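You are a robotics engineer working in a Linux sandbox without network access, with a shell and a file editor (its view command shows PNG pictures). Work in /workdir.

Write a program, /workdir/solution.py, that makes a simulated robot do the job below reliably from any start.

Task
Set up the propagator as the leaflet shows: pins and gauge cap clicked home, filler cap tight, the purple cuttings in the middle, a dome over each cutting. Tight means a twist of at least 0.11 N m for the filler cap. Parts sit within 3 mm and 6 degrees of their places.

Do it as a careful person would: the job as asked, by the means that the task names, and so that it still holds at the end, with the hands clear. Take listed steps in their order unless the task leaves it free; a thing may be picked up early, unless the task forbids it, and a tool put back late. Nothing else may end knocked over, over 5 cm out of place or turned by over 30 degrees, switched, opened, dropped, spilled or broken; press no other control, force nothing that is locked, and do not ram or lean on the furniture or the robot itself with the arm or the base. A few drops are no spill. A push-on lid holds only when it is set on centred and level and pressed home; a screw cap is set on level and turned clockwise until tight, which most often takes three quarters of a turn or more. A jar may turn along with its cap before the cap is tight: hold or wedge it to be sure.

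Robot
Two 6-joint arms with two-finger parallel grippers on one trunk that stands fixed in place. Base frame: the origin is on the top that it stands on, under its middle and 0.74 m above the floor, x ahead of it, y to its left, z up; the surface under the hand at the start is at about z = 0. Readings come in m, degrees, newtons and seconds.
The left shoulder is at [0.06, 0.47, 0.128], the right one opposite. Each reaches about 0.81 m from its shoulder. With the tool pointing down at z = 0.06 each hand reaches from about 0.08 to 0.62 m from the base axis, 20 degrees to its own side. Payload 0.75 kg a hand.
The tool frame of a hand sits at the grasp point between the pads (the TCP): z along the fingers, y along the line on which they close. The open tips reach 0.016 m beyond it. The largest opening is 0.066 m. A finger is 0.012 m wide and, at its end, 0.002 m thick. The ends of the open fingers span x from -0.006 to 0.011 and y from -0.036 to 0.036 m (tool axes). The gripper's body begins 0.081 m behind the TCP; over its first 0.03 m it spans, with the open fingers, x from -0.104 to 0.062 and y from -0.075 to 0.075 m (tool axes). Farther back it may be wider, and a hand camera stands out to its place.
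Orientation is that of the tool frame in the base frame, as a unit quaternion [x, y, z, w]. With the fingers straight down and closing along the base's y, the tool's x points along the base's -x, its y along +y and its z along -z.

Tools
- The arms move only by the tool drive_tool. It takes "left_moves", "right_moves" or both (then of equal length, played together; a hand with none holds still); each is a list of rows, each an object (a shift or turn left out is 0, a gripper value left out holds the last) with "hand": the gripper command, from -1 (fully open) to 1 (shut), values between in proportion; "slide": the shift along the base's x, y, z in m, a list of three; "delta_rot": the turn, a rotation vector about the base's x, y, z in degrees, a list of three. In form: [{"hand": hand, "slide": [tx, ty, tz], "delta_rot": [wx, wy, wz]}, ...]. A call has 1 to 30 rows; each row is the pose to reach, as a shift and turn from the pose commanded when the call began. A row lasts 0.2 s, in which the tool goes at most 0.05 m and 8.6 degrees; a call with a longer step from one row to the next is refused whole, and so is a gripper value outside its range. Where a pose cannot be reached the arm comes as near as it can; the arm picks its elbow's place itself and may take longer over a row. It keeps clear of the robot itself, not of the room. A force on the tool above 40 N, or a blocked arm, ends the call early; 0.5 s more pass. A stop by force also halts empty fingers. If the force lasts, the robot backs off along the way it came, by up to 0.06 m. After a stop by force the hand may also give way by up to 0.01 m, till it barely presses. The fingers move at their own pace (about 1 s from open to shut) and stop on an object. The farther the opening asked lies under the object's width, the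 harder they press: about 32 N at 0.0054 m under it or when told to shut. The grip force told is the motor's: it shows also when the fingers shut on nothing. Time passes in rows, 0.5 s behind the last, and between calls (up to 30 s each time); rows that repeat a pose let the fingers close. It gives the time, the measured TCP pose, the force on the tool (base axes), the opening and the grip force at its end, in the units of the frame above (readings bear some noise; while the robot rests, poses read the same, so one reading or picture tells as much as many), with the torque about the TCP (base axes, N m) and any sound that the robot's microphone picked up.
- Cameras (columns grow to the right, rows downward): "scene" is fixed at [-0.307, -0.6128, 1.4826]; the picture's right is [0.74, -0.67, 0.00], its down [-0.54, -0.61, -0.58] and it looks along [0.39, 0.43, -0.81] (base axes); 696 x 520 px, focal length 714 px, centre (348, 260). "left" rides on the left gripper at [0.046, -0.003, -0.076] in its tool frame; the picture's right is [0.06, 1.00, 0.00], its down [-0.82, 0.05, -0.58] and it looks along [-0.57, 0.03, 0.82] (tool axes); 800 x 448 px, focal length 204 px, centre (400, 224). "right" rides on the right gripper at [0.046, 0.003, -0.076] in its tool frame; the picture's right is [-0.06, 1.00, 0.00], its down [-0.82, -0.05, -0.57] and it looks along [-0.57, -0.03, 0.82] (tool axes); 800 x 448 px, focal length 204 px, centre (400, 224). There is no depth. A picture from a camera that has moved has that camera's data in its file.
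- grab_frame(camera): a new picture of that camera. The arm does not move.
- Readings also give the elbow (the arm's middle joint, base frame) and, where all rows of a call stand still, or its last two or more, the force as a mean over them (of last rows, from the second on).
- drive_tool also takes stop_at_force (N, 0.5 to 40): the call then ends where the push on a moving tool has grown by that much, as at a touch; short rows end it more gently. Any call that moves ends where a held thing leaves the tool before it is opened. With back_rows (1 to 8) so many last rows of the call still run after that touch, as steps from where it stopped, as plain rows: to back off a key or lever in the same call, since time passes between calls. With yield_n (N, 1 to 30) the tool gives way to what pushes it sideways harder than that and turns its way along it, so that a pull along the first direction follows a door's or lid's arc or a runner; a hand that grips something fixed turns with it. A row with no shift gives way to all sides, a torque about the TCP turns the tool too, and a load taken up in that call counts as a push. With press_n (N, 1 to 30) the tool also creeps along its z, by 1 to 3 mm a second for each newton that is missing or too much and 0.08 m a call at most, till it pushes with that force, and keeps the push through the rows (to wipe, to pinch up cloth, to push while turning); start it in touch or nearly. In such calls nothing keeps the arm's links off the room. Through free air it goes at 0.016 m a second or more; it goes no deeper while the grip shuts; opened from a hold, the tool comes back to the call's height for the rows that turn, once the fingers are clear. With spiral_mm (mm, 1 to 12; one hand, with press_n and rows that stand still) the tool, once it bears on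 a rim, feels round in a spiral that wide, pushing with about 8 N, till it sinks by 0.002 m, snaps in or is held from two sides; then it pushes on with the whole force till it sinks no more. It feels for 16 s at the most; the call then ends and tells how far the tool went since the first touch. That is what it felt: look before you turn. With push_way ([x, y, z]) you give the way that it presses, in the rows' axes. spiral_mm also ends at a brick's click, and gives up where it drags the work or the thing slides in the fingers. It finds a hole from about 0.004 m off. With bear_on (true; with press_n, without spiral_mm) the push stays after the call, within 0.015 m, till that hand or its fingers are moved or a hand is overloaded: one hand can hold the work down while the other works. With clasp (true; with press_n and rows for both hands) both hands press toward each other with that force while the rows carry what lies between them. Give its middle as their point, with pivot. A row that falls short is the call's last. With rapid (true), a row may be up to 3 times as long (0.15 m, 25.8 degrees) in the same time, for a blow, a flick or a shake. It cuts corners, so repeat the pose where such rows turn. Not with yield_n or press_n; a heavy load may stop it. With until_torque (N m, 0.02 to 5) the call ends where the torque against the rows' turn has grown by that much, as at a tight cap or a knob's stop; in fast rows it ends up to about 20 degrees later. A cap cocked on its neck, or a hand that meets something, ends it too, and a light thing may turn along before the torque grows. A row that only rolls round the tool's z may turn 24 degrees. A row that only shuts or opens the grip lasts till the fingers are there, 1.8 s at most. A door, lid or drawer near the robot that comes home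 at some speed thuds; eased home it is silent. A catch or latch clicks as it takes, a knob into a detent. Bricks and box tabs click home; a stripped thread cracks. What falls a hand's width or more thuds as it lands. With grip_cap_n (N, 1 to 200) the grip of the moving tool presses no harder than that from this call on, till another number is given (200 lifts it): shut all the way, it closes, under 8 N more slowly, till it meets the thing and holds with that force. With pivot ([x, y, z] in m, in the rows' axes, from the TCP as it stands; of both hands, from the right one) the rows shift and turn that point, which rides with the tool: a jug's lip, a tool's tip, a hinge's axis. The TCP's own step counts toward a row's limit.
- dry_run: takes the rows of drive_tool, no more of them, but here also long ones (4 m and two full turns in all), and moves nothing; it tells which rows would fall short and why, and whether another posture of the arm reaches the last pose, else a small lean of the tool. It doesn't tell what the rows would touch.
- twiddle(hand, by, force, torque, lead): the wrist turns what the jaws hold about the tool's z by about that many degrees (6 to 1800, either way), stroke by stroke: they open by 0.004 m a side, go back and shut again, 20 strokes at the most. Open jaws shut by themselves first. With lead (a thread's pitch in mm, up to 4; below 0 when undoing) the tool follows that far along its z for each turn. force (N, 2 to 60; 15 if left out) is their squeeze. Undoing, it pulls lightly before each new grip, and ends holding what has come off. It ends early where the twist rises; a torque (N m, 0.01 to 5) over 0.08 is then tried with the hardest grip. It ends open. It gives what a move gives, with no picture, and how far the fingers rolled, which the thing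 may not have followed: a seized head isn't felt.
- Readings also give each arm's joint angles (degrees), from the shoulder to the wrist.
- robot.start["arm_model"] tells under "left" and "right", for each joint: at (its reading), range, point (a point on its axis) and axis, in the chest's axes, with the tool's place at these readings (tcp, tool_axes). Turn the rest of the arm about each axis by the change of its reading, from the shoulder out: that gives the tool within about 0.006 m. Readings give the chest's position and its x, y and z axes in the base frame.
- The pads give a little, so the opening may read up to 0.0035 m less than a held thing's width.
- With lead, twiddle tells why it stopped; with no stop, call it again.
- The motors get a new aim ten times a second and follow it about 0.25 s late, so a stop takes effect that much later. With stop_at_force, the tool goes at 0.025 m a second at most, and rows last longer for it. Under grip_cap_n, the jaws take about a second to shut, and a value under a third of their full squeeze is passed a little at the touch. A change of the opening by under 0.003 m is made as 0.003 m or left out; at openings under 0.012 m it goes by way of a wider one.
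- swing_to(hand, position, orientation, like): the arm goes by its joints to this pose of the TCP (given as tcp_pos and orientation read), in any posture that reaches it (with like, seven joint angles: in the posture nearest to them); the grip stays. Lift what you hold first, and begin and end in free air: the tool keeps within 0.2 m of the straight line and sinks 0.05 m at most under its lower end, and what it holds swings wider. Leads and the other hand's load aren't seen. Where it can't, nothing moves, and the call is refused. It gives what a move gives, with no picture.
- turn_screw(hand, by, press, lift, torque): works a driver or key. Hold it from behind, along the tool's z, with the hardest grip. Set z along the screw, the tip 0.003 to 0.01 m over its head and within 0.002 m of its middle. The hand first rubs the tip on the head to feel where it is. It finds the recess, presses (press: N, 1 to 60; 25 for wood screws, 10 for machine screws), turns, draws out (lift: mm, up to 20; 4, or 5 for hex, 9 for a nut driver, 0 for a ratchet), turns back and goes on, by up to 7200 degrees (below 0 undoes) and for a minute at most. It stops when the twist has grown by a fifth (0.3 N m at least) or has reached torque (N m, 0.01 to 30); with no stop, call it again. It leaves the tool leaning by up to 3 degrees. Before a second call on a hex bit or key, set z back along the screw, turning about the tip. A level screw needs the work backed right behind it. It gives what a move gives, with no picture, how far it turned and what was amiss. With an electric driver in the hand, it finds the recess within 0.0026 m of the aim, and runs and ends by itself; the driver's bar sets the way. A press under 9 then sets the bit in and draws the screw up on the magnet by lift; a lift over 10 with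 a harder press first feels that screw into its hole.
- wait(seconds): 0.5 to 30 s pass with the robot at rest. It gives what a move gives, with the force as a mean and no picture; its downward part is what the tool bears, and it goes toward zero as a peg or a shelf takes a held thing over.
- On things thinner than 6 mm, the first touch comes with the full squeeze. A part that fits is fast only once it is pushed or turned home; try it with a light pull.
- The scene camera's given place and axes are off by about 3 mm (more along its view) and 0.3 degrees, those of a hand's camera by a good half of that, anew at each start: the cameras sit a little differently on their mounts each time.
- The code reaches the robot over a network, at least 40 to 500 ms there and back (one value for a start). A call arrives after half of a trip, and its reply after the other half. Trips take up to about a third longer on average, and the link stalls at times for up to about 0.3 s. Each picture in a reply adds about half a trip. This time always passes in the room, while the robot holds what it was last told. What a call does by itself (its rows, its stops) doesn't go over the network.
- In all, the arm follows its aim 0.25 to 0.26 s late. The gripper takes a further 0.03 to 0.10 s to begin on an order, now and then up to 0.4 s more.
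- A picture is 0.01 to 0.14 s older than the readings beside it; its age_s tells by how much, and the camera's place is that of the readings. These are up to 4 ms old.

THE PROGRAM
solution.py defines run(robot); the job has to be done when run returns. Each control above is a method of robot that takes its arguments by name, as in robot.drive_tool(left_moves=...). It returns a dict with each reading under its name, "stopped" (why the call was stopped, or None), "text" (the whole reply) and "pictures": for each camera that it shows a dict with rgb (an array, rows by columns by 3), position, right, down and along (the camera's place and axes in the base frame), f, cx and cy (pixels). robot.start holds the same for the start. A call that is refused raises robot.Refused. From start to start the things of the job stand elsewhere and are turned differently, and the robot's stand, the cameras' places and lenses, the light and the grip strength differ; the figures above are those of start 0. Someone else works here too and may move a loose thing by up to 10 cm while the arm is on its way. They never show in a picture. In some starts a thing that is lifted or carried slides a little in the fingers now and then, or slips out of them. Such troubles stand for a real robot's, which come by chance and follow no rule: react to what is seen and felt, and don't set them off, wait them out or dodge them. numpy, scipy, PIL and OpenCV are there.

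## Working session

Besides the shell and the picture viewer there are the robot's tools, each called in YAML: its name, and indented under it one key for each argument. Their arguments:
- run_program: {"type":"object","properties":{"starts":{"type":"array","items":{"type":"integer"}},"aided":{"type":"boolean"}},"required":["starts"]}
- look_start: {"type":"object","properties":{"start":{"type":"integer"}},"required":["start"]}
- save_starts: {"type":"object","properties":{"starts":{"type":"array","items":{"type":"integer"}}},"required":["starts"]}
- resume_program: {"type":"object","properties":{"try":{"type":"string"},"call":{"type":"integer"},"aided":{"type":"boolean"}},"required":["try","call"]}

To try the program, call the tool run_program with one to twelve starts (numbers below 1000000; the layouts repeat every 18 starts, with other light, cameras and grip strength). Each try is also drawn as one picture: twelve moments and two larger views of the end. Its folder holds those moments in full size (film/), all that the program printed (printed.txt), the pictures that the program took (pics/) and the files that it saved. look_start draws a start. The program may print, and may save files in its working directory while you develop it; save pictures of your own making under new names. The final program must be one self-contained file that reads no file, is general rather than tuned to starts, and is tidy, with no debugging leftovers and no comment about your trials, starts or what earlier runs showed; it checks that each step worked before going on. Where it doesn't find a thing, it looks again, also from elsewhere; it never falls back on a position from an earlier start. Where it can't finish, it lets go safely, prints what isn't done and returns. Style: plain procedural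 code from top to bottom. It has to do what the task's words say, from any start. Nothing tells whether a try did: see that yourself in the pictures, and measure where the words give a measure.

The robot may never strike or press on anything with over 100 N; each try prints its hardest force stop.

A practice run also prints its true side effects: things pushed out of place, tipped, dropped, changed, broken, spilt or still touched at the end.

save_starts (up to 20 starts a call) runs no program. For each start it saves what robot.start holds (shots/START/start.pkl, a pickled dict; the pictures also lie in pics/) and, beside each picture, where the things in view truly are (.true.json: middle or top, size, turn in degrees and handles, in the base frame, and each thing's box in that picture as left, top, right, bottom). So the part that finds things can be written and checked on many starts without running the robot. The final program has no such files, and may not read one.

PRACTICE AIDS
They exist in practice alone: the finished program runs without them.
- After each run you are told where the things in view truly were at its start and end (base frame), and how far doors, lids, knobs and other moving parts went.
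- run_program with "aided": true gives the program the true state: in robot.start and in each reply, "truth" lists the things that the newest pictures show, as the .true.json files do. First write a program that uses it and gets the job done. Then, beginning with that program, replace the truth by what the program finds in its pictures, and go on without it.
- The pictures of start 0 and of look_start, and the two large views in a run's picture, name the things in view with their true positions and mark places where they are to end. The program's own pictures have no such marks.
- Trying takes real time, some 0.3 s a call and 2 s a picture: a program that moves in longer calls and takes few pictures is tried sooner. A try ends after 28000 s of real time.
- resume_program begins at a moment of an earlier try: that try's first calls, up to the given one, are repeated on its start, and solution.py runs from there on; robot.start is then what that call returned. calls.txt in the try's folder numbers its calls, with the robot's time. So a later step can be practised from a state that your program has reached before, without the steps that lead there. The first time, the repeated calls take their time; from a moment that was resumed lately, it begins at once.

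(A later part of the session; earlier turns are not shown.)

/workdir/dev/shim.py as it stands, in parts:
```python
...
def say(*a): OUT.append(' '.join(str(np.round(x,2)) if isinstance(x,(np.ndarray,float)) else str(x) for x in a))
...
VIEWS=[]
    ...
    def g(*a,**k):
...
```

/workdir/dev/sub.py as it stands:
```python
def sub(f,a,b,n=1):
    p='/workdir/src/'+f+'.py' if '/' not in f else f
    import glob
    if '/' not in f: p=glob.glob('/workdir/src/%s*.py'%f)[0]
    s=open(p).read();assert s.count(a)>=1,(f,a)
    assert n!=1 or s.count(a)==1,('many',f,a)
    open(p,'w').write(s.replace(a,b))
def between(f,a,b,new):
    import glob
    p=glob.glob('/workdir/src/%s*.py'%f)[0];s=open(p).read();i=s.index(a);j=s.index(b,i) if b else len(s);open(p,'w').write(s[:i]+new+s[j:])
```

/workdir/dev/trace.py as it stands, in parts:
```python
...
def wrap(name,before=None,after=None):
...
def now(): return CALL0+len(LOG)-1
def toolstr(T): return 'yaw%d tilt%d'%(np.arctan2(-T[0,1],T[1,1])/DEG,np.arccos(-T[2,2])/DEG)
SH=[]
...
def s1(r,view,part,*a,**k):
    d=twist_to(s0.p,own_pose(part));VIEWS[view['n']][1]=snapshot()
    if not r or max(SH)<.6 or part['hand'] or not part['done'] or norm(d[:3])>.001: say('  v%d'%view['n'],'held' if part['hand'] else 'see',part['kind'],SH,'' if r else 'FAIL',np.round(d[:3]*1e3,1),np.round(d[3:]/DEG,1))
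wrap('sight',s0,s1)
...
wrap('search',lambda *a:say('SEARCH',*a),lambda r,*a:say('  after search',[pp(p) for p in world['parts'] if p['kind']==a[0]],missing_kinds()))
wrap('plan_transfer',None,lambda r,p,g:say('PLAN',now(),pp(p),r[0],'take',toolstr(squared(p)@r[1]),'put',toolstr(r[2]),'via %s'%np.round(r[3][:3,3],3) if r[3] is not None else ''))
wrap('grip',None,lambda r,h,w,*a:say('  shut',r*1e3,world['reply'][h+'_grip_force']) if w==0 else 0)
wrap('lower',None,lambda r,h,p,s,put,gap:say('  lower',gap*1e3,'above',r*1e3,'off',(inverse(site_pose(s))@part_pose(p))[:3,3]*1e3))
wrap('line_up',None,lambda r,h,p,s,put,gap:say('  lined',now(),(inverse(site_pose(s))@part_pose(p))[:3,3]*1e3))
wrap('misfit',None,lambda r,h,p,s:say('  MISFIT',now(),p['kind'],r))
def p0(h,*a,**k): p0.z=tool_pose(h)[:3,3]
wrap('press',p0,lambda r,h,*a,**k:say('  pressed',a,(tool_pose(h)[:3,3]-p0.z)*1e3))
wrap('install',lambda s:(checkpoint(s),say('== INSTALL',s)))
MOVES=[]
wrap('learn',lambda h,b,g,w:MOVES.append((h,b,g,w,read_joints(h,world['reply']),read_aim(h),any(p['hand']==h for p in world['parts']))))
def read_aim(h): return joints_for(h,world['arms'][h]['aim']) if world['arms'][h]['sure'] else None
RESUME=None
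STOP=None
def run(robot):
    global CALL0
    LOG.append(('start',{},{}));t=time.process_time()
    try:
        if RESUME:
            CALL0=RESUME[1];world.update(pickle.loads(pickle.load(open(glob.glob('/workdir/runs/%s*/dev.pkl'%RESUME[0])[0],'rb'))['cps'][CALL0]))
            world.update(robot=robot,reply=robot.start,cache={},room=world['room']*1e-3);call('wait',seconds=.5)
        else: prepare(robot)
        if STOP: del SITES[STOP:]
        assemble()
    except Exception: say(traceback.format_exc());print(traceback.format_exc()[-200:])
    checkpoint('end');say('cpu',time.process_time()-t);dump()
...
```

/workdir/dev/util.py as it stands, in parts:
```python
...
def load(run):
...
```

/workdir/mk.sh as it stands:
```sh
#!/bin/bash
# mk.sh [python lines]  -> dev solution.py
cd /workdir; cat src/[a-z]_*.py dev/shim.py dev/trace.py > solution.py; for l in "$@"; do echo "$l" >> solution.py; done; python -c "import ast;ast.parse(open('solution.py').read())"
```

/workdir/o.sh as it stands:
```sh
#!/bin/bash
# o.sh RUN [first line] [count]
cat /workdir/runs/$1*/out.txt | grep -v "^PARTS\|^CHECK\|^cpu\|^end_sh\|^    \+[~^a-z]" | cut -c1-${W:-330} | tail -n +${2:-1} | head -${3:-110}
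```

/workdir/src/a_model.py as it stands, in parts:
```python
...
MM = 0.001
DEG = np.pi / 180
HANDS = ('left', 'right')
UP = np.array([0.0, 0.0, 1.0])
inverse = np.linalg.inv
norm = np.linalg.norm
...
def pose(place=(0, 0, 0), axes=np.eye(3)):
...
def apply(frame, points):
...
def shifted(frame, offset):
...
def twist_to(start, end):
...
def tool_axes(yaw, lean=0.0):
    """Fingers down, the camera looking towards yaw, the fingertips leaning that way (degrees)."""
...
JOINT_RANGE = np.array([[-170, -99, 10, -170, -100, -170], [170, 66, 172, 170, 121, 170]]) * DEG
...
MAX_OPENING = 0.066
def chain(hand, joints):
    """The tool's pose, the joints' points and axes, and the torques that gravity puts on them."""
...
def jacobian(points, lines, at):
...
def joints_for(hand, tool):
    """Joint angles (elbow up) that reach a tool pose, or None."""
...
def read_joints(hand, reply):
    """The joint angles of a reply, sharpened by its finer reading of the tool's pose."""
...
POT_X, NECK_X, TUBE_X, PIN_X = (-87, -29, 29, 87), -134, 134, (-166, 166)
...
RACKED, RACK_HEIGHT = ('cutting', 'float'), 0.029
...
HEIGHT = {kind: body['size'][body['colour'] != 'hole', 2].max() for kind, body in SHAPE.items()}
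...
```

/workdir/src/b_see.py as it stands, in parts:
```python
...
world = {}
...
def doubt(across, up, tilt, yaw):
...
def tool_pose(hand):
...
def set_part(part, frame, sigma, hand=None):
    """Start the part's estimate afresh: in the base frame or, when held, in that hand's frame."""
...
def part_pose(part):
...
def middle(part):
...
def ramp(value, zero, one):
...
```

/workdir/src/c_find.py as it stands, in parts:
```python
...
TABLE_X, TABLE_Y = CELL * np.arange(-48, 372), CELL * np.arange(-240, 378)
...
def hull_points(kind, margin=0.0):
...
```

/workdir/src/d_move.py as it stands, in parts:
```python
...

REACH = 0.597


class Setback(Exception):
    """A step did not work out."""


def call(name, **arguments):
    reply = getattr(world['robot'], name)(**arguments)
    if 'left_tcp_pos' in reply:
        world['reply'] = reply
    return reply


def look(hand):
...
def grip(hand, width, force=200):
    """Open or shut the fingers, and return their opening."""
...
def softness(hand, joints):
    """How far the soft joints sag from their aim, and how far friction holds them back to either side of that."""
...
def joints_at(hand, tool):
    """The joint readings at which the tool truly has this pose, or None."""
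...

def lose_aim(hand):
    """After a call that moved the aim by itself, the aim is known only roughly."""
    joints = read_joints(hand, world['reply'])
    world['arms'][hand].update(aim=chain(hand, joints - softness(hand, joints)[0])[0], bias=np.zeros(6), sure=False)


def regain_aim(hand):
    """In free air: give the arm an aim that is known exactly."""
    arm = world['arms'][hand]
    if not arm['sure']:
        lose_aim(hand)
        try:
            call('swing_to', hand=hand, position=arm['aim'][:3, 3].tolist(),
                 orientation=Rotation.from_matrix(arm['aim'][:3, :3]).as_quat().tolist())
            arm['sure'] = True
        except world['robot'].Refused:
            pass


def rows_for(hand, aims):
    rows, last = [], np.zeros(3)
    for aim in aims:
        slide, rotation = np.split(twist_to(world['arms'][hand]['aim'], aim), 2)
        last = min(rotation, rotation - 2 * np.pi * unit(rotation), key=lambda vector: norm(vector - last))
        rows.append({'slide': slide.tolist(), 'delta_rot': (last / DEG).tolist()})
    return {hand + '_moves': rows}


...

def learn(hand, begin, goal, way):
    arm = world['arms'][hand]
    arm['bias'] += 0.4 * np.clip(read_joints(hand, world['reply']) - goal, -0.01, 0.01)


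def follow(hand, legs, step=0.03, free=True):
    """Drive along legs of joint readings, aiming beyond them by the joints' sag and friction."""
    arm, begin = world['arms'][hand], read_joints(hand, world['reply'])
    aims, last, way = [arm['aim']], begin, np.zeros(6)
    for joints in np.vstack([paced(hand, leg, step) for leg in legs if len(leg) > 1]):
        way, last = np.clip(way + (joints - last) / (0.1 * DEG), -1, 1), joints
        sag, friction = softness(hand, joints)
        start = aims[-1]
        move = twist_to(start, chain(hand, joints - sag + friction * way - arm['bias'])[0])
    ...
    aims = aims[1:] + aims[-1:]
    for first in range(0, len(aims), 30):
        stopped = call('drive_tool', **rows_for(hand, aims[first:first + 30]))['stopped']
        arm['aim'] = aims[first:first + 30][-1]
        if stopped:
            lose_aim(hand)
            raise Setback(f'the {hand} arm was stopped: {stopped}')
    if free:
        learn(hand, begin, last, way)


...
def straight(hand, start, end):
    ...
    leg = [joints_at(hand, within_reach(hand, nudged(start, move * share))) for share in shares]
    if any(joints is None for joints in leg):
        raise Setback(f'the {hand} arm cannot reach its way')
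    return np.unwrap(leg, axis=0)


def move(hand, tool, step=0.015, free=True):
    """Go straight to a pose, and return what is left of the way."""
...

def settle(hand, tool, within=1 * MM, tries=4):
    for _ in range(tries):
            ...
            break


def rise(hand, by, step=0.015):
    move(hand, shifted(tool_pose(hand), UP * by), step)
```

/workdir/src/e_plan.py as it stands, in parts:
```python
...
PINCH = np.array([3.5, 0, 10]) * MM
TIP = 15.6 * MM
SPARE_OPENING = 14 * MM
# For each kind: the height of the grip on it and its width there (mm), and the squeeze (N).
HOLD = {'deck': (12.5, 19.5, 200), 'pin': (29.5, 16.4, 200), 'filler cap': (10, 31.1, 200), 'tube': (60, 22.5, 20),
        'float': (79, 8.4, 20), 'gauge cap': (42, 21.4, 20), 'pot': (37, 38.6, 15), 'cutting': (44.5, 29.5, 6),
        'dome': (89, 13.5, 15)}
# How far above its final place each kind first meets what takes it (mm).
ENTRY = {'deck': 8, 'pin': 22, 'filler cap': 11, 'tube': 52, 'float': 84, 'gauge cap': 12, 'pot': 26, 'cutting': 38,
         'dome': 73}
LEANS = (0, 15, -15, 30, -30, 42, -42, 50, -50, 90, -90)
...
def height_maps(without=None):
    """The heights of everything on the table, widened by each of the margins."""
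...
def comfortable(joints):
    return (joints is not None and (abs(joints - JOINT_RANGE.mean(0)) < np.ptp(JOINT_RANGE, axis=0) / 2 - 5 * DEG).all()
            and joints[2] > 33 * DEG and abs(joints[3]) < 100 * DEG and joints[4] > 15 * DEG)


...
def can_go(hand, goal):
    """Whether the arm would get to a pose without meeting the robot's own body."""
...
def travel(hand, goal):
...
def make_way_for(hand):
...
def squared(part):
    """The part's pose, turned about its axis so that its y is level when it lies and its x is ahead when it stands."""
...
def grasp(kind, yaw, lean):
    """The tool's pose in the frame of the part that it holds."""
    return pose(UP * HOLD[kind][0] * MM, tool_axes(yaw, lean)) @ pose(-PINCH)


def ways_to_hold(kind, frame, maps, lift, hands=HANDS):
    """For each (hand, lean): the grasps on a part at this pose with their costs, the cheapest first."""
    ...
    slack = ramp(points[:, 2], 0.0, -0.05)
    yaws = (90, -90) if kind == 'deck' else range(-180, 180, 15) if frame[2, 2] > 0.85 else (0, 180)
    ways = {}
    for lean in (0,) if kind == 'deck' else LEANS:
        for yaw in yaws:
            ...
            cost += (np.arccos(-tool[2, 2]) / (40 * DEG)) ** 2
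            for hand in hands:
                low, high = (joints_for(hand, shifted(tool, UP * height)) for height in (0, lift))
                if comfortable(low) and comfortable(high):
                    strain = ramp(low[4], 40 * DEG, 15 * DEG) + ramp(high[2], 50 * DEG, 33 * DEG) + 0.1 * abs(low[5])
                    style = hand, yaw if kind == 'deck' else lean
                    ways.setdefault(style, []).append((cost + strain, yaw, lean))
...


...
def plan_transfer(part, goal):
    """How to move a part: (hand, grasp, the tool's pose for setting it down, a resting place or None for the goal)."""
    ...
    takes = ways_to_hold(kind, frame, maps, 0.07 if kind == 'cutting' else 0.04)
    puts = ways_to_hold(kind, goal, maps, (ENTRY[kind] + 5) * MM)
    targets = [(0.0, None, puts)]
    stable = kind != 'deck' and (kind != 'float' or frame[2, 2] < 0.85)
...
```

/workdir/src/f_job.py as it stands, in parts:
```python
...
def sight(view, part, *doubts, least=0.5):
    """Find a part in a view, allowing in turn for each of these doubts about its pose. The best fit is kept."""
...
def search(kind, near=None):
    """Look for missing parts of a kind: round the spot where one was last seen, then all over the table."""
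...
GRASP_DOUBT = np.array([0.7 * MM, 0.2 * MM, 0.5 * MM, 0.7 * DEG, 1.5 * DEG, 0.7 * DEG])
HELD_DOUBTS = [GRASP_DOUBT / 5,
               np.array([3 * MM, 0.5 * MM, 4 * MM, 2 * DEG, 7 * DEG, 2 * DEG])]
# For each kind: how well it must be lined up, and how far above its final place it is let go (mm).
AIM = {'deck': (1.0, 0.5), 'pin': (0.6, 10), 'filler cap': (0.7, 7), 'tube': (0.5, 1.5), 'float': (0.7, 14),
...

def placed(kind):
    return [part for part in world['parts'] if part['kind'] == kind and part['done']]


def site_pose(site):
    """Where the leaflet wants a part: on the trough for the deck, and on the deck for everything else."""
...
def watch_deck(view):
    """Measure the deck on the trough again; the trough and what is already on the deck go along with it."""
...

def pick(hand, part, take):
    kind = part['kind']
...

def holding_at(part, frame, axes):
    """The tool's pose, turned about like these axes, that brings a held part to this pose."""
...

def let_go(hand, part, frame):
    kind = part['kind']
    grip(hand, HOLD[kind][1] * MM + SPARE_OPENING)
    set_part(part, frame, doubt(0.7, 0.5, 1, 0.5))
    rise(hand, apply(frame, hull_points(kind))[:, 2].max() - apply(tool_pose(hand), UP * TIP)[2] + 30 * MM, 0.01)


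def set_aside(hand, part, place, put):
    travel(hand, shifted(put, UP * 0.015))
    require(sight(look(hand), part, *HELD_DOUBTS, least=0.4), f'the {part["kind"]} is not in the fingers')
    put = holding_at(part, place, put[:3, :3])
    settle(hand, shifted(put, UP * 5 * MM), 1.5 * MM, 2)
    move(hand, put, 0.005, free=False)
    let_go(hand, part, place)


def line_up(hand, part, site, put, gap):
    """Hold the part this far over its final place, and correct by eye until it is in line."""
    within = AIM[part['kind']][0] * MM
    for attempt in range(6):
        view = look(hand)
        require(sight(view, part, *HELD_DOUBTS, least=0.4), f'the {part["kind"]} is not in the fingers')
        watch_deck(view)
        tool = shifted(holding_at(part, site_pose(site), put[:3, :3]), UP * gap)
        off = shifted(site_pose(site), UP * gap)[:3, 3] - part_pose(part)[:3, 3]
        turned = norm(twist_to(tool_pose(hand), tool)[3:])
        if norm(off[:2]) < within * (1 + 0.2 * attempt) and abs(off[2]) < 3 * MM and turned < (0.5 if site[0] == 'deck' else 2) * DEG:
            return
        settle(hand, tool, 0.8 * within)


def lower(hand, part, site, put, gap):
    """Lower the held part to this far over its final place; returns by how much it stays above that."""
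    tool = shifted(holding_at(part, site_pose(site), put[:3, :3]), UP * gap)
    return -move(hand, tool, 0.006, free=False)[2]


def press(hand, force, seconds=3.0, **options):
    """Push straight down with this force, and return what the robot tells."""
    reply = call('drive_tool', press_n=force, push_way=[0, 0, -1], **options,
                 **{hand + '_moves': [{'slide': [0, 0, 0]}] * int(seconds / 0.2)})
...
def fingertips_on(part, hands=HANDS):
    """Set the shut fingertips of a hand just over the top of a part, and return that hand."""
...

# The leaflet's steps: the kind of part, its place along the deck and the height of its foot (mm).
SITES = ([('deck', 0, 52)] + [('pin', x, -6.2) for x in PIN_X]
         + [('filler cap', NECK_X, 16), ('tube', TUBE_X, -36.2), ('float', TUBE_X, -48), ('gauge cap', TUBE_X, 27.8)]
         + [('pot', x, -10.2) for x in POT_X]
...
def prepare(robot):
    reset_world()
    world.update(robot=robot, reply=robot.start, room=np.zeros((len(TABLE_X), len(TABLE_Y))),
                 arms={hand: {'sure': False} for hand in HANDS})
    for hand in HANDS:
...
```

View /workdir/v/a.png

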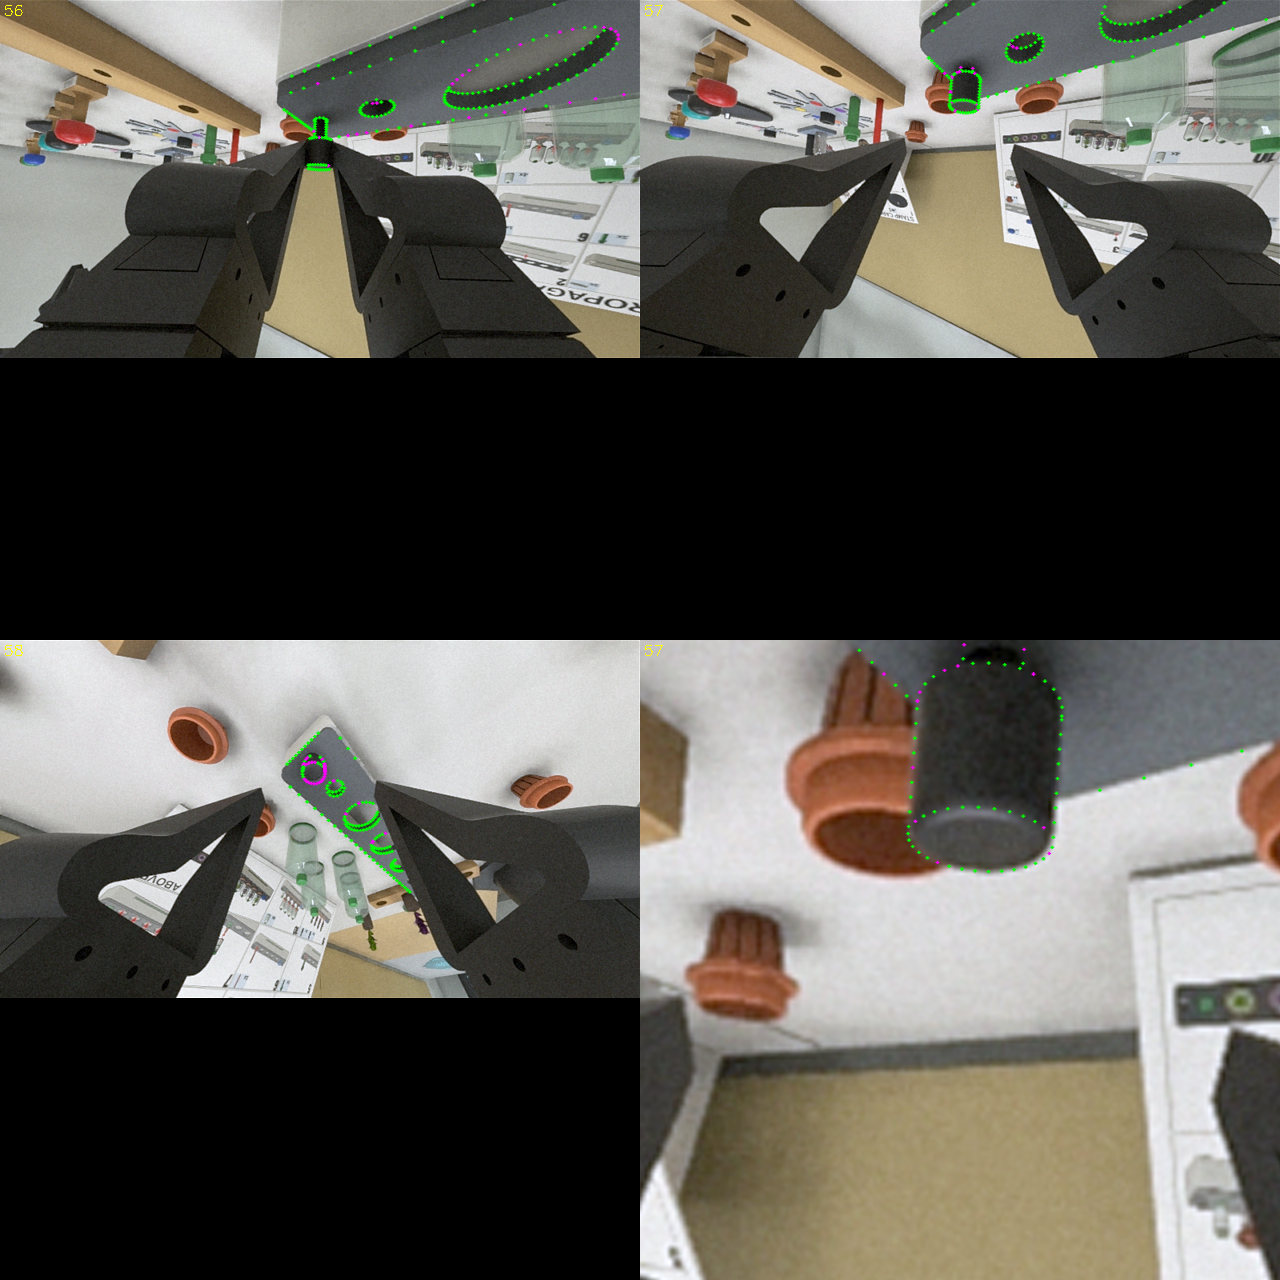

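```bash
cd /workdir/dev && cat > t12.py <<'E'
from E import *
for run in sys.argv[1:]:
  D=pickle.load(open(glob.glob('/workdir/runs/%s*/dev.pkl'%run)[0],'rb'));M=D['moves']
  for hand in HANDS:
    R={tuple(np.round(read_joints(hand,r),7)):r for n,kw,r in D['log'][::-1] if n=='drive_tool' and hand+'_moves' in kw}
    m=[x for x in M if x[0]==hand and x[5] is not None and x[4][2]>50*DEG]
    q=np.array([x[4] for x in m]);a=np.array([x[5] for x in m]);tau=[];load=[]
    for x in q:
        r=R[tuple(np.round(x,7))];T,p,l,g=chain(hand,x);tau.append(jacobian(p,l,T[:3,3]).T@np.r_[r[hand+'_wrist_force'],r[hand+'_torque']]);load.append(g)
    tau=np.array(tau);load=np.array(load);d=(q-a)/DEG
    print(run,hand,len(m))
    for j in range(6):
        X=np.column_stack([tau[:,j],load[:,j],np.ones(len(m))]);c=np.linalg.lstsq(X,d[:,j],rcond=None)[0]
        print('  j',j,'deg/Nm',np.round(c,3),'res',np.round((d[:,j]-X@c).std(),3),'tau sd',np.round(tau[:,j].std(),2))
E
python t12.py 017_start0 017_start2
```

```text
017_start0 left 88
  j 0 deg/Nm [0.14 0.   0.01] res 0.189 tau sd 0.61
  j 1 deg/Nm [ 0.41 -0.03  0.93] res 0.621 tau sd 1.64
  j 2 deg/Nm [ 0.15  0.11 -0.07] res 0.215 tau sd 2.62
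  j 3 deg/Nm [-0.07  0.46  0.02] res 0.199 tau sd 0.39
  j 4 deg/Nm [-0.01 -0.11  0.07] res 0.285 tau sd 1.41
  j 5 deg/Nm [ 2.29 14.62  0.01] res 0.267 tau sd 0.04
017_start0 right 57
  j 0 deg/Nm [0.05 0.   0.06] res 0.193 tau sd 0.64
  j 1 deg/Nm [0.3  0.11 0.59] res 0.961 tau sd 1.79
  j 2 deg/Nm [ 0.11 -0.    0.35] res 0.389 tau sd 2.95
  j 3 deg/Nm [-0.13  0.39 -0.03] res 0.175 tau sd 0.26
  j 4 deg/Nm [-0.04  0.3  -0.  ] res 0.303 tau sd 1.97
  j 5 deg/Nm [  1.14 -68.19  -0.08] res 0.265 tau sd 0.04
017_start2 left 56
  j 0 deg/Nm [0.04 0.   0.01] res 0.149 tau sd 0.47
  j 1 deg/Nm [0.28 0.09 0.54] res 0.652 tau sd 1.99
  j 2 deg/Nm [0.17 0.01 0.21] res 0.238 tau sd 2.61
  j 3 deg/Nm [0.08 0.98 0.01] res 0.187 tau sd 0.35
  j 4 deg/Nm [ 0.03 -0.19  0.05] res 0.281 tau sd 1.38
  j 5 deg/Nm [ 2.38 -7.21  0.04] res 0.21 tau sd 0.05
017_start2 right 27
  j 0 deg/Nm [0.28 0.   0.  ] res 0.157 tau sd 0.4
  j 1 deg/Nm [0.21 0.02 0.96] res 0.946 tau sd 1.55
  j 2 deg/Nm [0.1  0.07 0.12] res 0.245 tau sd 3.3
  j 3 deg/Nm [ 0.1   0.93 -0.01] res 0.132 tau sd 0.19
  j 4 deg/Nm [-0.03  0.95 -0.1 ] res 0.233 tau sd 2.21
  j 5 deg/Nm [ 3.73 37.02 -0.13] res 0.248 tau sd 0.04
```

```bash
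cd /workdir && grep CHECK runs/017_start0/out.txt | tr '\n' ';' && cat > dev/x_push.py <<'E'
def assemble():
    part=placed('pin')[0]
    for hands in (('left',),):
      for rep in range(2):
        part=placed('pin')[rep]
        hand=fingertips_on(part,HANDS[rep:rep+1])
        a0=world['arms'][hand]['aim'].copy()
        for dz in (2,4,6,9,12,15,18,21,24,27,30):
            aim=shifted(a0,-UP*dz*MM);r=call('drive_tool',**rows_for(hand,[aim]*4));world['arms'][hand]['aim']=aim
            q=read_joints(hand,r);T,p,l,g=chain(hand,q);F=np.array(r[hand+'_mean force']);tau=jacobian(p,l,apply(T,[PINCH[0],0,TIP]))[:3].T@F
            say(dz,'d',(q-joints_for(hand,aim))/DEG,'F',F,'tau',tau,'load',g[1:3],'p',T[:3,3]*1e3)
            if r['stopped']: lose_aim(hand);break
            if F[2]>30: break
        rise(hand,.03);regain_aim(hand)
E
./mk.sh "RESUME=('017_start0',234)" "$(cat dev/x_push.py)"
```

```text
CHECKPOINT ('deck', 0, 52) 90;CHECKPOINT ('pin', -166, -6.2) 122;CHECKPOINT ('pin', 166, -6.2) 197;CHECKPOINT ('filler cap', -134, 16) 234;CHECKPOINT ('tube', 134, -36.2) 294;CHECKPOINT ('float', 134, -48) 357;CHECKPOINT ('gauge cap', 134, 27.8) 395;CHECKPOINT end 462;
```

resume_program:
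  try: "017_start0"
  call: 234

```text
start 0: the program ran to its end; ended at 453 s after 18 calls; force stops 0; side effects: none; picture: runs/018_start0/film.png
truly, at the start (base frame, m): propagator trough middle [0.347, 0.169, 0.03], turned -81.0 degrees; propagator deck middle [0.232, 0.192, 0.013], turned -93.0 degrees; wick pot middle [0.104, -0.061, 0.02], turned 175.0 degrees; green cutting middle [0.261, 0.43, 0.055], turned 91.0 degrees; plant dome middle [0.473, 0.252, 0.046], turned 100.0 degrees; wick pot middle [0.529, -0.087, 0.02], turned -14.0 degrees; purple cutting middle [0.093, 0.285, 0.05], turned 18.0 degrees; plant dome middle [0.473, 0.324, 0.046], turned 101.0 degrees; wick pot middle [0.389, -0.066, 0.02], turned 69.0 degrees; purple cutting middle [0.327, 0.431, 0.055], turned -109.0 degrees; plant dome middle [0.468, 0.164, 0.046], turned 0.0 degrees; wick pot middle [0.502, -0.012, 0.02], turned 94.0 degrees; green cutting middle [0.491, 0.393, 0.05], turned -45.0 degrees; plant dome middle [0.457, 0.074, 0.046], turned -59.0 degrees; gauge tube middle [0.483, -0.184, 0.036], turned 71.0 degrees; gauge float middle [0.403, -0.132, 0.048], turned 90.0 degrees
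truly, at the end (base frame, m): propagator trough middle [0.347, 0.169, 0.03], turned -81.0 degrees; propagator deck middle [0.348, 0.169, 0.065], turned -81.0 degrees; wick pot middle [0.104, -0.061, 0.02], turned 175.0 degrees; green cutting middle [0.261, 0.43, 0.055], turned 91.0 degrees; plant dome middle [0.473, 0.252, 0.046], turned 100.0 degrees; wick pot middle [0.529, -0.087, 0.02], turned -14.0 degrees; purple cutting middle [0.093, 0.285, 0.05], turned 18.0 degrees; plant dome middle [0.473, 0.324, 0.046], turned 101.0 degrees; wick pot middle [0.389, -0.066, 0.02], turned 69.0 degrees; purple cutting middle [0.327, 0.431, 0.055], turned -109.0 degrees; plant dome middle [0.468, 0.164, 0.046], turned 0.0 degrees; wick pot middle [0.502, -0.012, 0.02], turned 94.0 degrees; green cutting middle [0.491, 0.393, 0.05], turned -45.0 degrees; plant dome middle [0.457, 0.074, 0.046], turned -59.0 degrees; gauge tube middle [0.483, -0.184, 0.036], turned 71.0 degrees; gauge float middle [0.403, -0.132, 0.048], turned 90.0 degrees
n assemble
    hand=fingertips_on(part,HANDS[rep:rep+1])
  File "solution.py", line 1515, in fingertips_on
    raise Setback(f'no hand gets to the {kind}')
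<run_path>.Setback: no hand gets to the pin
```

```bash
cd /workdir && ./o.sh 018
```

```text
  shut 0.0 23.2
2 d [-0.03  0.15 -0.04 -0.24  0.04 -0.13] F [ 3.95 -7.45 11.53] tau [-0.51 -6.81 -6.25 -0.21 -2.38 -0.  ] load [7.8  3.81] p [373.75   7.22 101.81]
4 d [-0.04  0.05 -0.24 -0.22  0.21 -0.13] F [ 1.82 -4.42 12.04] tau [-0.55 -6.94 -5.46 -0.21 -1.64 -0.  ] load [7.8  3.81] p [373.99   6.98 101.79]
6 d [-0.03 -0.07 -0.38 -0.24  0.25 -0.17] F [ 5.24 -9.33 15.61] tau [-0.51 -9.21 -8.31 -0.21 -3.1   0.  ] load [7.8  3.81] p [374.32   6.55 101.79]
9 d [-0.07 -0.4  -0.34 -0.11  0.23 -0.14] F [ 1.93 -3.37 13.75] tau [-0.17 -7.88 -5.87 -0.08 -1.6   0.  ] load [7.79 3.81] p [374.32   6.47 101.79]
12 d [-0.07 -0.55 -0.66 -0.11  0.7  -0.14] F [ 2.28 -3.35 16.33] tau [ 0.   -9.33 -6.83 -0.02 -1.79  0.  ] load [7.79 3.81] p [374.31   6.58 101.74]
15 d [-0.09 -0.72 -0.94  0.    1.07 -0.17] F [ 0.26  0.04 18.15] tau [  0.13 -10.19  -6.43   0.03  -1.08   0.  ] load [7.78 3.81] p [374.51   6.53 101.72]
18 d [-0.06 -1.05 -0.88 -0.02  0.93 -0.2 ] F [ 2.42 -3.9  22.33] tau [ -0.11 -12.74  -9.12  -0.06  -2.28   0.  ] load [7.77 3.82] p [374.89   6.25 101.73]
21 d [-0.06 -1.43 -0.73 -0.01  0.83 -0.18] F [ 2.29 -4.02 24.17] tau [ -0.21 -13.77  -9.8   -0.1   -2.42   0.  ] load [7.76 3.82] p [374.96   6.36 101.6 ]
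   [249 drive_tool] heard: snap
24 d [-0.03 -1.72 -0.49  0.01  0.63 -0.17] F [ 2.52 -4.63 25.16] tau [ -0.29 -14.36 -10.35  -0.13  -2.63   0.  ] load [7.74 3.81] p [375.12   6.65 100.2 ]
27 d [-0.05 -1.92 -0.74  0.03  1.05 -0.25] F [-1.54  2.22 25.85] tau [ -0.01 -14.4   -8.45  -0.03  -1.04   0.  ] load [7.74 3.81] p [374.96   6.63 100.23]
30 d [-0.04 -2.13 -0.94  0.    1.36 -0.25] F [-0.41  0.01 30.72] tau [ -0.19 -17.25 -10.85  -0.09  -1.86   0.  ] load [7.74 3.82] p [375.06   6.6  100.19]
Traceback (most recent call last):
  File "solution.py", line 1674, in run
  File "solution.py", line 1684, in assemble
  File "solution.py", line 1515, in fingertips_on
<run_path>.Setback: no hand gets to the pin
```

```bash
cd /workdir/dev && python - <<'E'
from sub import *
sub('d_',"""        world['reply'] = reply
    return reply
""","""        world['reply'] = reply
    world['snapped'] |= any(sound in str(reply.get('heard')) for sound in ('snap', 'click'))
    return reply
""")
sub('d_',"""def learn(hand, begin, goal, way):
    arm = world['arms'][hand]
    arm['bias'] += 0.4 * np.clip(read_joints(hand, world['reply']) - goal, -0.01, 0.01)


""","")
sub('d_',"""    if free:
        learn(hand, begin, last, way)
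""","""    if free:
        arm['bias'] += 0.4 * np.clip(read_joints(hand, world['reply']) - last, -0.01, 0.01)
""")
sub('d_',"""    arm, begin = world['arms'][hand], read_joints(hand, world['reply'])
    aims, last, way = [arm['aim']], begin, np.zeros(6)
""","""    arm, last, way = world['arms'][hand], read_joints(hand, world['reply']), np.zeros(6)
    aims = [arm['aim']]
""")
sub('d_',"""        stopped = call('drive_tool', **rows_for(hand, aims[first:first + 30]))['stopped']
        arm['aim'] = aims[first:first + 30][-1]
        if stopped:
            lose_aim(hand)
            raise Setback(f'the {hand} arm was stopped: {stopped}')
""","""        reply = call('drive_tool', **rows_for(hand, aims[first:first + 30]))
        arm['aim'] = aims[first:first + 30][-1]
        if reply['stopped'] or 'out of reach' in reply['text']:
            regain_aim(hand)
            raise Setback(f'the {hand} arm did not get through')
""")
between('d_',"def lose_aim","def rows_for",'''def regain_aim(hand):
    """After a stop, or a call that moves by itself: make the arm's present pose its known aim."""
    joints = read_joints(hand, world['reply'])
    aim = chain(hand, joints - softness(hand, joints)[0])[0]
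    world['arms'][hand] = {'aim': aim, 'bias': np.zeros(6), 'sure': True}
    try:
        call('swing_to', hand=hand, position=aim[:3, 3].tolist(),
             orientation=Rotation.from_matrix(aim[:3, :3]).as_quat().tolist())
    except world['robot'].Refused:
        world['arms'][hand]['sure'] = False


''')
sub('d_',"    return np.unwrap(leg, axis=0)\n","    return np.clip(np.unwrap(leg, axis=0), *JOINT_RANGE)\n")
between('d_',"def settle(","def rise",'''def settle(hand, tool, within, heights=(0, 0, 0)):
    """Go to a pose by way of these heights over it (mm), until the tool is close enough to its line."""
    for height in heights:
        if norm(move(hand, shifted(tool, UP * height * MM)) * [1, 1, 0.5]) < within and height < 3:
            break


def push(hand, tool, force):
    """Aim so far beyond a pose that the soft joints push straight down there with about this force."""
    joints = joints_at(hand, tool)
    read, points, lines, _ = chain(hand, joints)
    give = COMPLIANCE * jacobian(points, lines, read[:3, 3])[2] * force
    follow(hand, [np.array([read_joints(hand, world['reply']), joints - give])], 0.06, free=False)


''')
sub('d_',"REACH = 0.597\n","REACH = 0.59\nCOMPLIANCE = np.array([0, 0.2, 0.11, 0.7, 0.7, 0]) * DEG\n")
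sub('d_','''    """A step did not work out."""
''','''    """A step did not work out."""


def require(condition, trouble):
    if not condition:
        raise Setback(trouble)
''')
sub('d_',"""    if any(joints is None for joints in leg):
        raise Setback(f'the {hand} arm cannot reach its way')
""","""    require(all(joints is not None for joints in leg), f'the {hand} arm cannot reach its way')
""")
sub('e_',"'filler cap': (10, 31.1, 200)","'filler cap': (13, 31.1, 200)")
between('e_',"# How far above its final place each kind","LEANS =","""# How far above its final place each kind is lined up before it goes in, once or twice (mm).
GAPS = {'deck': [12], 'pin': [26], 'filler cap': [15], 'tube': [56], 'float': [74], 'gauge cap': [30, 12], 'pot': [30],
        'cutting': [42], 'dome': [78, 16]}
""")
sub('e_',"joints[2] > 33 * DEG and","joints[2] > 39 * DEG and")
sub('e_',"""    return pose(UP * HOLD[kind][0] * MM, tool_axes(yaw, lean)) @ pose(-PINCH)
""","""    pinch = PINCH * [0.3 if kind == 'filler cap' else 1, 1, 1]
    return pose(UP * HOLD[kind][0] * MM, tool_axes(yaw, lean)) @ pose(-pinch)
""")
sub('e_',"def ways_to_hold(kind, frame, maps, lift, hands=HANDS):","def ways_to_hold(kind, frame, maps, lift, yaws=None):")
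sub('e_',"""    yaws = (90, -90) if kind == 'deck' else range(-180, 180, 15) if frame[2, 2] > 0.85 else (0, 180)
""","""    yaws = yaws or ((90, -90) if kind == 'deck' else range(-180, 180, 15) if frame[2, 2] > 0.85 else (0, 180))
""")
sub('e_',"for lean in (0,) if kind == 'deck' else LEANS:","for lean in (0,) if kind in ('deck', 'filler cap') else LEANS:")
sub('e_',"""            for hand in hands:
""","""            for hand in HANDS:
""")
sub('e_',"""                    strain = ramp(low[4], 40 * DEG, 15 * DEG) + ramp(high[2], 50 * DEG, 33 * DEG) + 0.1 * abs(low[5])
""","""                    strain = ramp(low[4], 40 * DEG, 15 * DEG) + 2 * ramp(high[2], 55 * DEG, 39 * DEG) + 0.1 * abs(low[5])
""")
sub('e_',"""    puts = ways_to_hold(kind, goal, maps, (ENTRY[kind] + 5) * MM)
""","""    puts = ways_to_hold(kind, goal, maps, (GAPS[kind][0] + 5) * MM, (45, -135) if kind == 'filler cap' else None)
""")
between('f_',"# For each kind: how well it must","def placed",'''# For each kind (mm): how well it is lined up, how far above its final place it counts as in, and where it is let go.
FIT = {'deck': (1.0, 3.5, 0.5), 'pin': (0.6, 17, 9), 'filler cap': (0.7, 8, 3), 'tube': (0.6, 46, 1.5), 'float': (0.8, 63, 2),
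       'gauge cap': (0.6, 6.5, 3), 'pot': (1.5, 6, 1), 'cutting': (1.5, 9, 3), 'dome': (0.9, 5, 1)}
# How far a part may be seen from its final place: sideways and upwards (mm), and in tilt (degrees).
LIMITS = np.array([2.5, 2.5, 5])


''')
between('f_',"def pick(","def holding_at",'''def check_held(view, part):
    require(view['opening'] > HOLD[part['kind']][1] * MM / 2 and sight(view, part, *HELD_DOUBTS, least=0.4),
            f'the {part["kind"]} is not in the fingers')


def pick(hand, part, take):
    kind = part['kind']
    _, width, squeeze = HOLD[kind]
    tilted = part_pose(part)[2, 2] < 0.85
    doubts = [doubt(across, 0.05, 0.05, across * (2 if tilted else 0.3)) for across in (0.5, 4)]

    def tool():
        return squared(part) @ take

    hover = apply(part_pose(part), hull_points(kind))[:, 2].max() - apply(tool(), UP * TIP)[2] + 15 * MM
    grip(hand, width * MM + SPARE_OPENING)
    travel(hand, shifted(tool(), UP * hover))
    require(sight(look(hand), part, *doubts), f'the {kind} is not where it was')
    settle(hand, shifted(tool(), UP * (hover - 8 * MM)), 2 * MM, (0, 0))
    move(hand, tool(), 0.01)
    require(sight(look(hand), part, *doubts, least=0.4), f'the {kind} has moved')
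    if norm(tool()[:3, 3] - tool_pose(hand)[:3, 3]) > 1.2 * MM:
        settle(hand, tool(), 1.2 * MM)
    opening = grip(hand, 0, squeeze)
    require(-4.5 < opening / MM - width < 2.5, f'the fingers missed the {kind}')
    held = inverse(tool_pose(hand)) @ part_pose(part)
    part['origin'] = part_pose(part), tool_pose(hand)
    set_part(part, shifted(held, [0, -apply(held, UP * HOLD[kind][0] * MM)[1], 0]), GRASP_DOUBT, hand)
    rise(hand, 0.04 if kind in RACKED and not tilted else 0.025, 0.01)
    check_held(look(hand), part)


''')
between('f_',"def let_go(","# The leaflet's steps",'''def let_go(hand, part, frame):
    kind = part['kind']
    grip(hand, HOLD[kind][1] * MM + SPARE_OPENING)
    set_part(part, frame, doubt(0.7, 0.5, 1, 0.5))
    rise(hand, apply(frame, hull_points(kind))[:, 2].max() - apply(tool_pose(hand), UP * TIP)[2] + 30 * MM, 0.01)


def set_aside(hand, part, place, put):
    """Set the held part down on the table, or back in its rack."""
    gap = 0.035 if part['kind'] in RACKED and place[2, 2] > 0.85 else 0.012
    travel(hand, shifted(holding_at(part, place, put[:3, :3]), UP * gap))
    sight(look(hand), part, *HELD_DOUBTS, least=0.4)
    put = holding_at(part, place, put[:3, :3])
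    settle(hand, shifted(put, UP * (gap - 6 * MM)), 1 * MM)
    move(hand, put, 0.005, free=False)
    let_go(hand, part, place)


# ---------------------------------------------------------------- putting together

def line_up(hand, part, site, put, gap):
    """Hold the part this far over its final place, and correct by eye until it is in line."""
    within = FIT[part['kind']][0] * MM
    for attempt in range(5):
        view = look(hand)
        check_held(view, part)
        watch_deck(view)
        tool = shifted(holding_at(part, site_pose(site), put[:3, :3]), UP * gap)
        off = shifted(site_pose(site), UP * gap)[:3, 3] - part_pose(part)[:3, 3]
        turned = norm(twist_to(tool_pose(hand), tool)[3:]) / (0.5 if site[0] == 'deck' else 2)
        if norm(off[:2]) < within * (1 + 0.2 * attempt) and abs(off[2]) < 3.5 * MM and turned < DEG:
            return
        settle(hand, tool, 0.9 * within, (4, 2, 0.5, -1))


def lower(hand, part, site, put, gap):
    move(hand, shifted(holding_at(part, site_pose(site), put[:3, :3]), UP * gap), 0.006, free=False)


def insert(hand, part, site, put):
    """Bring the held part into its site, as far as it goes without force."""
    kind = part['kind']
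    _, inside, release = np.array(FIT[kind]) * MM
    gaps = np.array(GAPS[kind]) * MM
    if kind == 'deck':
        travel(hand, shifted(put, UP * 0.08 - put[:3, 0] * 0.035))
        require(sight(look(hand), placed('trough')[0], doubt(0.3, 0.05, 0.02, 0.1), doubt(5, 0.1, 0.05, 2), least=0.7),
                'the trough has moved')
    travel(hand, shifted(holding_at(part, site_pose(site), put[:3, :3]), UP * (gaps[0] + 8 * MM)))
    for gap in gaps[:-1]:
        line_up(hand, part, site, put, gap)
        lower(hand, part, site, put, gaps[-1] + 2 * MM)
    for _ in range(4):
        line_up(hand, part, site, put, gaps[-1])
        lower(hand, part, site, put, max(release, inside - 8 * MM))
        check_held(look(hand), part)
        height = part_pose(part)[2, 3] - site_pose(site)[2, 3]
        if height < inside:
            if inside - 8 * MM > release:
                lower(hand, part, site, put, release)
            return
        rise(hand, gaps[-1] + 2 * MM - height, 0.01)
    raise Setback(f'the {kind} does not go in')


def screw_tight(hand):
    reply = call('twiddle', hand=hand, by=900, force=30, torque=0.2, lead=3)
    regain_aim(hand)


def fingertips_over(part, last_hand):
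    """The hand and the tool's pose with which the shut fingertips rest on top of a part."""
    kind, maps = part['kind'], height_maps(part)
    top = shifted(squared(part), UP * (HEIGHT[kind] - HOLD[kind][0] * MM + TIP - PINCH[2]))
    ways = [(cost + abs(lean) / 15 + (hand != last_hand), hand, yaw, lean)
            for (hand, _), found in ways_to_hold(kind, top, maps, 0.02).items() for cost, yaw, lean in found[:2]]
    for _, hand, yaw, lean in sorted(ways):
        make_way_for(hand)
        if can_go(hand, top @ grasp(kind, yaw, lean)):
            return hand, top[:3, :3] @ tool_axes(yaw, lean)
    raise Setback(f'no hand gets to the {kind}')


def click_home(hand, part, site):
    """Push on the part's top with the shut fingertips, harder and harder until it snaps in."""
    hand, axes = fingertips_over(part, hand)

    def touching(frame):
        return pose(apply(frame, UP * HEIGHT[part['kind']]) - axes @ [PINCH[0], 0, TIP], axes)

    grip(hand, 0)
    travel(hand, shifted(touching(part_pose(part)), UP * 0.02))
    watch_deck(look(hand))
    above = max(part_pose(part)[2, 3] - site_pose(site)[2, 3], 0) + 5 * MM
    settle(hand, shifted(touching(site_pose(site)), UP * above), 1 * MM, (3, 1.5, 0))
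    move(hand, touching(site_pose(site)), 0.004, free=False)
    try:
        for force in range(6, 40, 5):
            if not world['snapped']:
                push(hand, touching(site_pose(site)), force)
    except Setback:
        pass
    set_part(part, site_pose(site), doubt(0.7, 0.5, 1, 0.5))
    rise(hand, 0.03)
    return hand


def misfit(hand, part, site):
    """How far a part sits from its final place: sideways, upwards and in tilt."""
    grip(hand, MAX_OPENING)
    view = look(hand)
    watch_deck(view)
    require(sight(view, part, doubt(0.3, 0.5, 0.3, 0.2), doubt(0.7, 4, 1.5, 0.5), doubt(4, 4, 5, 2), least=0.4),
            f'the {part["kind"]} is not in its place')
    off = inverse(site_pose(site)) @ part_pose(part)
    return np.array([norm(off[:2, 3]) / MM, off[2, 3] / MM, np.arccos(min(off[2, 2], 1)) / DEG])


def bring(part, site):
    """One go at a part. Returns whether it is in its place, or has only been set aside for another grasp."""
    kind = part['kind']
    hand, take, put, place = plan_transfer(part, site_pose(site))
    pick(hand, part, take)
    if place is not None:
        set_aside(hand, part, place, put)
        return False
    world['snapped'] = False
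    insert(hand, part, site, put)
    if kind == 'filler cap':
        screw_tight(hand)
    clicks = kind in ('pin', 'gauge cap')
    let_go(hand, part, part_pose(part) if clicks else site_pose(site))
    for _ in range(2):
        if clicks and not world['snapped']:
            hand = click_home(hand, part, site)
    require((abs(misfit(hand, part, site)) < LIMITS).all(), f'the {kind} does not sit right')
    return True


def install(site):
    kind = site[0]
    for _ in range(8):
        parts = [part for part in world['parts'] if part['kind'] == kind and not part['done']
                 and part['purple'] == ('purple' in site)]
        if not parts:
            search(kind)
            continue
        part = min(parts, key=lambda part: norm(middle(part) - site_pose(site)[:3, 3]))
        try:
            if bring(part, site):
                part.update(done=True, site=site)
                return True
        except Setback as trouble:
            print(trouble)
            raise
    return False


''')
sub('f_',"('float', TUBE_X, -48)","('float', TUBE_X, -34.2)")
sub('f_',"""room=np.zeros((len(TABLE_X), len(TABLE_Y))),
                 arms={hand: {'sure': False} for hand in HANDS})""","""room=np.zeros((len(TABLE_X), len(TABLE_Y))), arms={}, snapped=False)""")
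s=open('/workdir/dev/trace.py').read()
i=s.index("wrap('learn'");j=s.index("RESUME=None");s=s[:i]+s[j:]
s=s.replace("say('  lower',gap*1e3,'above',r*1e3,'off',","say('  lower',gap*1e3,'off',")
i=s.index("def p0(");j=s.index("wrap('install'");s=s[:i]+"wrap('push',None,lambda r,h,t,f:say('  push',now(),f,world['reply'][h+'_wrist_force'],(tool_pose(h)[:3,3]-t[:3,3])*1e3,toolstr(tool_pose(h))))\n"+s[j:]
s=s.replace("cache={},room=","cache={},snapped=False,room=")
s=s.replace("if not r or max(SH)<.6 or part['hand'] or not part['done'] or norm(d[:3])>.001:","if VERBOSE or not r or max(SH)<.6 or norm(d[:3])>.0015 or norm(d[3:])>2*DEG:").replace("RESUME=None","RESUME=None\nVERBOSE=0")
s=s.replace("say('PLAN',now(),","say('PLAN',now(),'v%d'%len(VIEWS),").replace("say('  lined',now(),","say('  lined',now(),'v%d'%(len(VIEWS)-1),").replace("say('  MISFIT',now(),","say('  MISFIT',now(),'v%d'%(len(VIEWS)-1),")
open('/workdir/dev/trace.py','w').write(s)
E
grep -n "lose_aim\|ENTRY\|AIM\[" /workdir/src/*.py; cd /workdir && ./mk.sh "RESUME=('017_start0',234)"
```

```text
(no output)
```

resume_program:
  try: "017_start0"
  call: 234

```text
start 0: the program ran to its end; ended at 549 s after 42 calls; force stops 0; side effects: none; picture: runs/019_start0/film.png
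truly, at the start (base frame, m): propagator trough middle [0.347, 0.169, 0.03], turned -81.0 degrees; propagator deck middle [0.232, 0.192, 0.013], turned -93.0 degrees; wick pot middle [0.104, -0.061, 0.02], turned 175.0 degrees; green cutting middle [0.261, 0.43, 0.055], turned 91.0 degrees; plant dome middle [0.473, 0.252, 0.046], turned 100.0 degrees; wick pot middle [0.529, -0.087, 0.02], turned -14.0 degrees; purple cutting middle [0.093, 0.285, 0.05], turned 18.0 degrees; plant dome middle [0.473, 0.324, 0.046], turned 101.0 degrees; wick pot middle [0.389, -0.066, 0.02], turned 69.0 degrees; purple cutting middle [0.327, 0.431, 0.055], turned -109.0 degrees; plant dome middle [0.468, 0.164, 0.046], turned 0.0 degrees; wick pot middle [0.502, -0.012, 0.02], turned 94.0 degrees; green cutting middle [0.491, 0.393, 0.05], turned -45.0 degrees; plant dome middle [0.457, 0.074, 0.046], turned -59.0 degrees; gauge tube middle [0.483, -0.184, 0.036], turned 71.0 degrees; gauge float middle [0.403, -0.132, 0.048], turned 90.0 degrees
truly, at the end (base frame, m): propagator trough middle [0.343, 0.178, 0.03], turned -80.0 degrees; propagator deck middle [0.343, 0.178, 0.065], turned -80.0 degrees; wick pot middle [0.104, -0.061, 0.02], turned 175.0 degrees; green cutting middle [0.261, 0.43, 0.055], turned 91.0 degrees; plant dome middle [0.473, 0.252, 0.046], turned 100.0 degrees; wick pot middle [0.529, -0.087, 0.02], turned -14.0 degrees; purple cutting middle [0.093, 0.285, 0.05], turned 18.0 degrees; plant dome middle [0.473, 0.324, 0.046], turned 101.0 degrees; wick pot middle [0.389, -0.066, 0.02], turned 69.0 degrees; purple cutting middle [0.327, 0.431, 0.055], turned -109.0 degrees; plant dome middle [0.468, 0.164, 0.046], turned 0.0 degrees; wick pot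 middle [0.502, -0.012, 0.02], turned 94.0 degrees; green cutting middle [0.491, 0.393, 0.05], turned -45.0 degrees; plant dome middle [0.457, 0.074, 0.046], turned -59.0 degrees; gauge tube middle [0.483, -0.184, 0.036], turned 71.0 degrees; gauge float middle [0.403, -0.132, 0.048], turned 90.0 degrees
the filler cap does not sit right
^^^^^^^^^^^^^^^^^^^^^^^^^^^^^^^^^^^^^^^^^^^^^^^^^^^^^^^^^^^^^^^^^^^^^^^^^^^
  File "solution.py", line 923, in require
    raise Setback(trouble)
<run_path>.Setback: the filler cap does not sit right
```

```bash
cd /workdir && ./o.sh 019
```

```text
== INSTALL ('filler cap', -134, 16)
PLAN 238 v0 filler cap@[285 503   8] left take yaw-90 tilt0 put yaw-36 tilt0 
  shut 30.4 31.6
  lined 266 v5 [ 0.56 -0.3  13.49]
  lower 3.0 off [0.49 0.67 4.74]
   [270 twiddle] fingers rolled: 224.0 | strokes: 5
  v7 see deck [0.13, 0.34, 0.79]  [-4.1  7.9  0. ] [-0.   0.   0.4]
  v7 see filler cap [0.08, 0.18, 0.97, 0.97]  [-3.9  6.4  3.7] [-1.4 -2.  -0. ]
  MISFIT 276 v7 filler cap [0.92 3.68 2.41]
Traceback (most recent call last):
  File "solution.py", line 1691, in run
  File "solution.py", line 1595, in assemble
  File "solution.py", line 1653, in g
  File "solution.py", line 1565, in install
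  File "solution.py", line 1551, in bring
  File "solution.py", line 923, in require
<run_path>.Setback: the filler cap does not sit right
```

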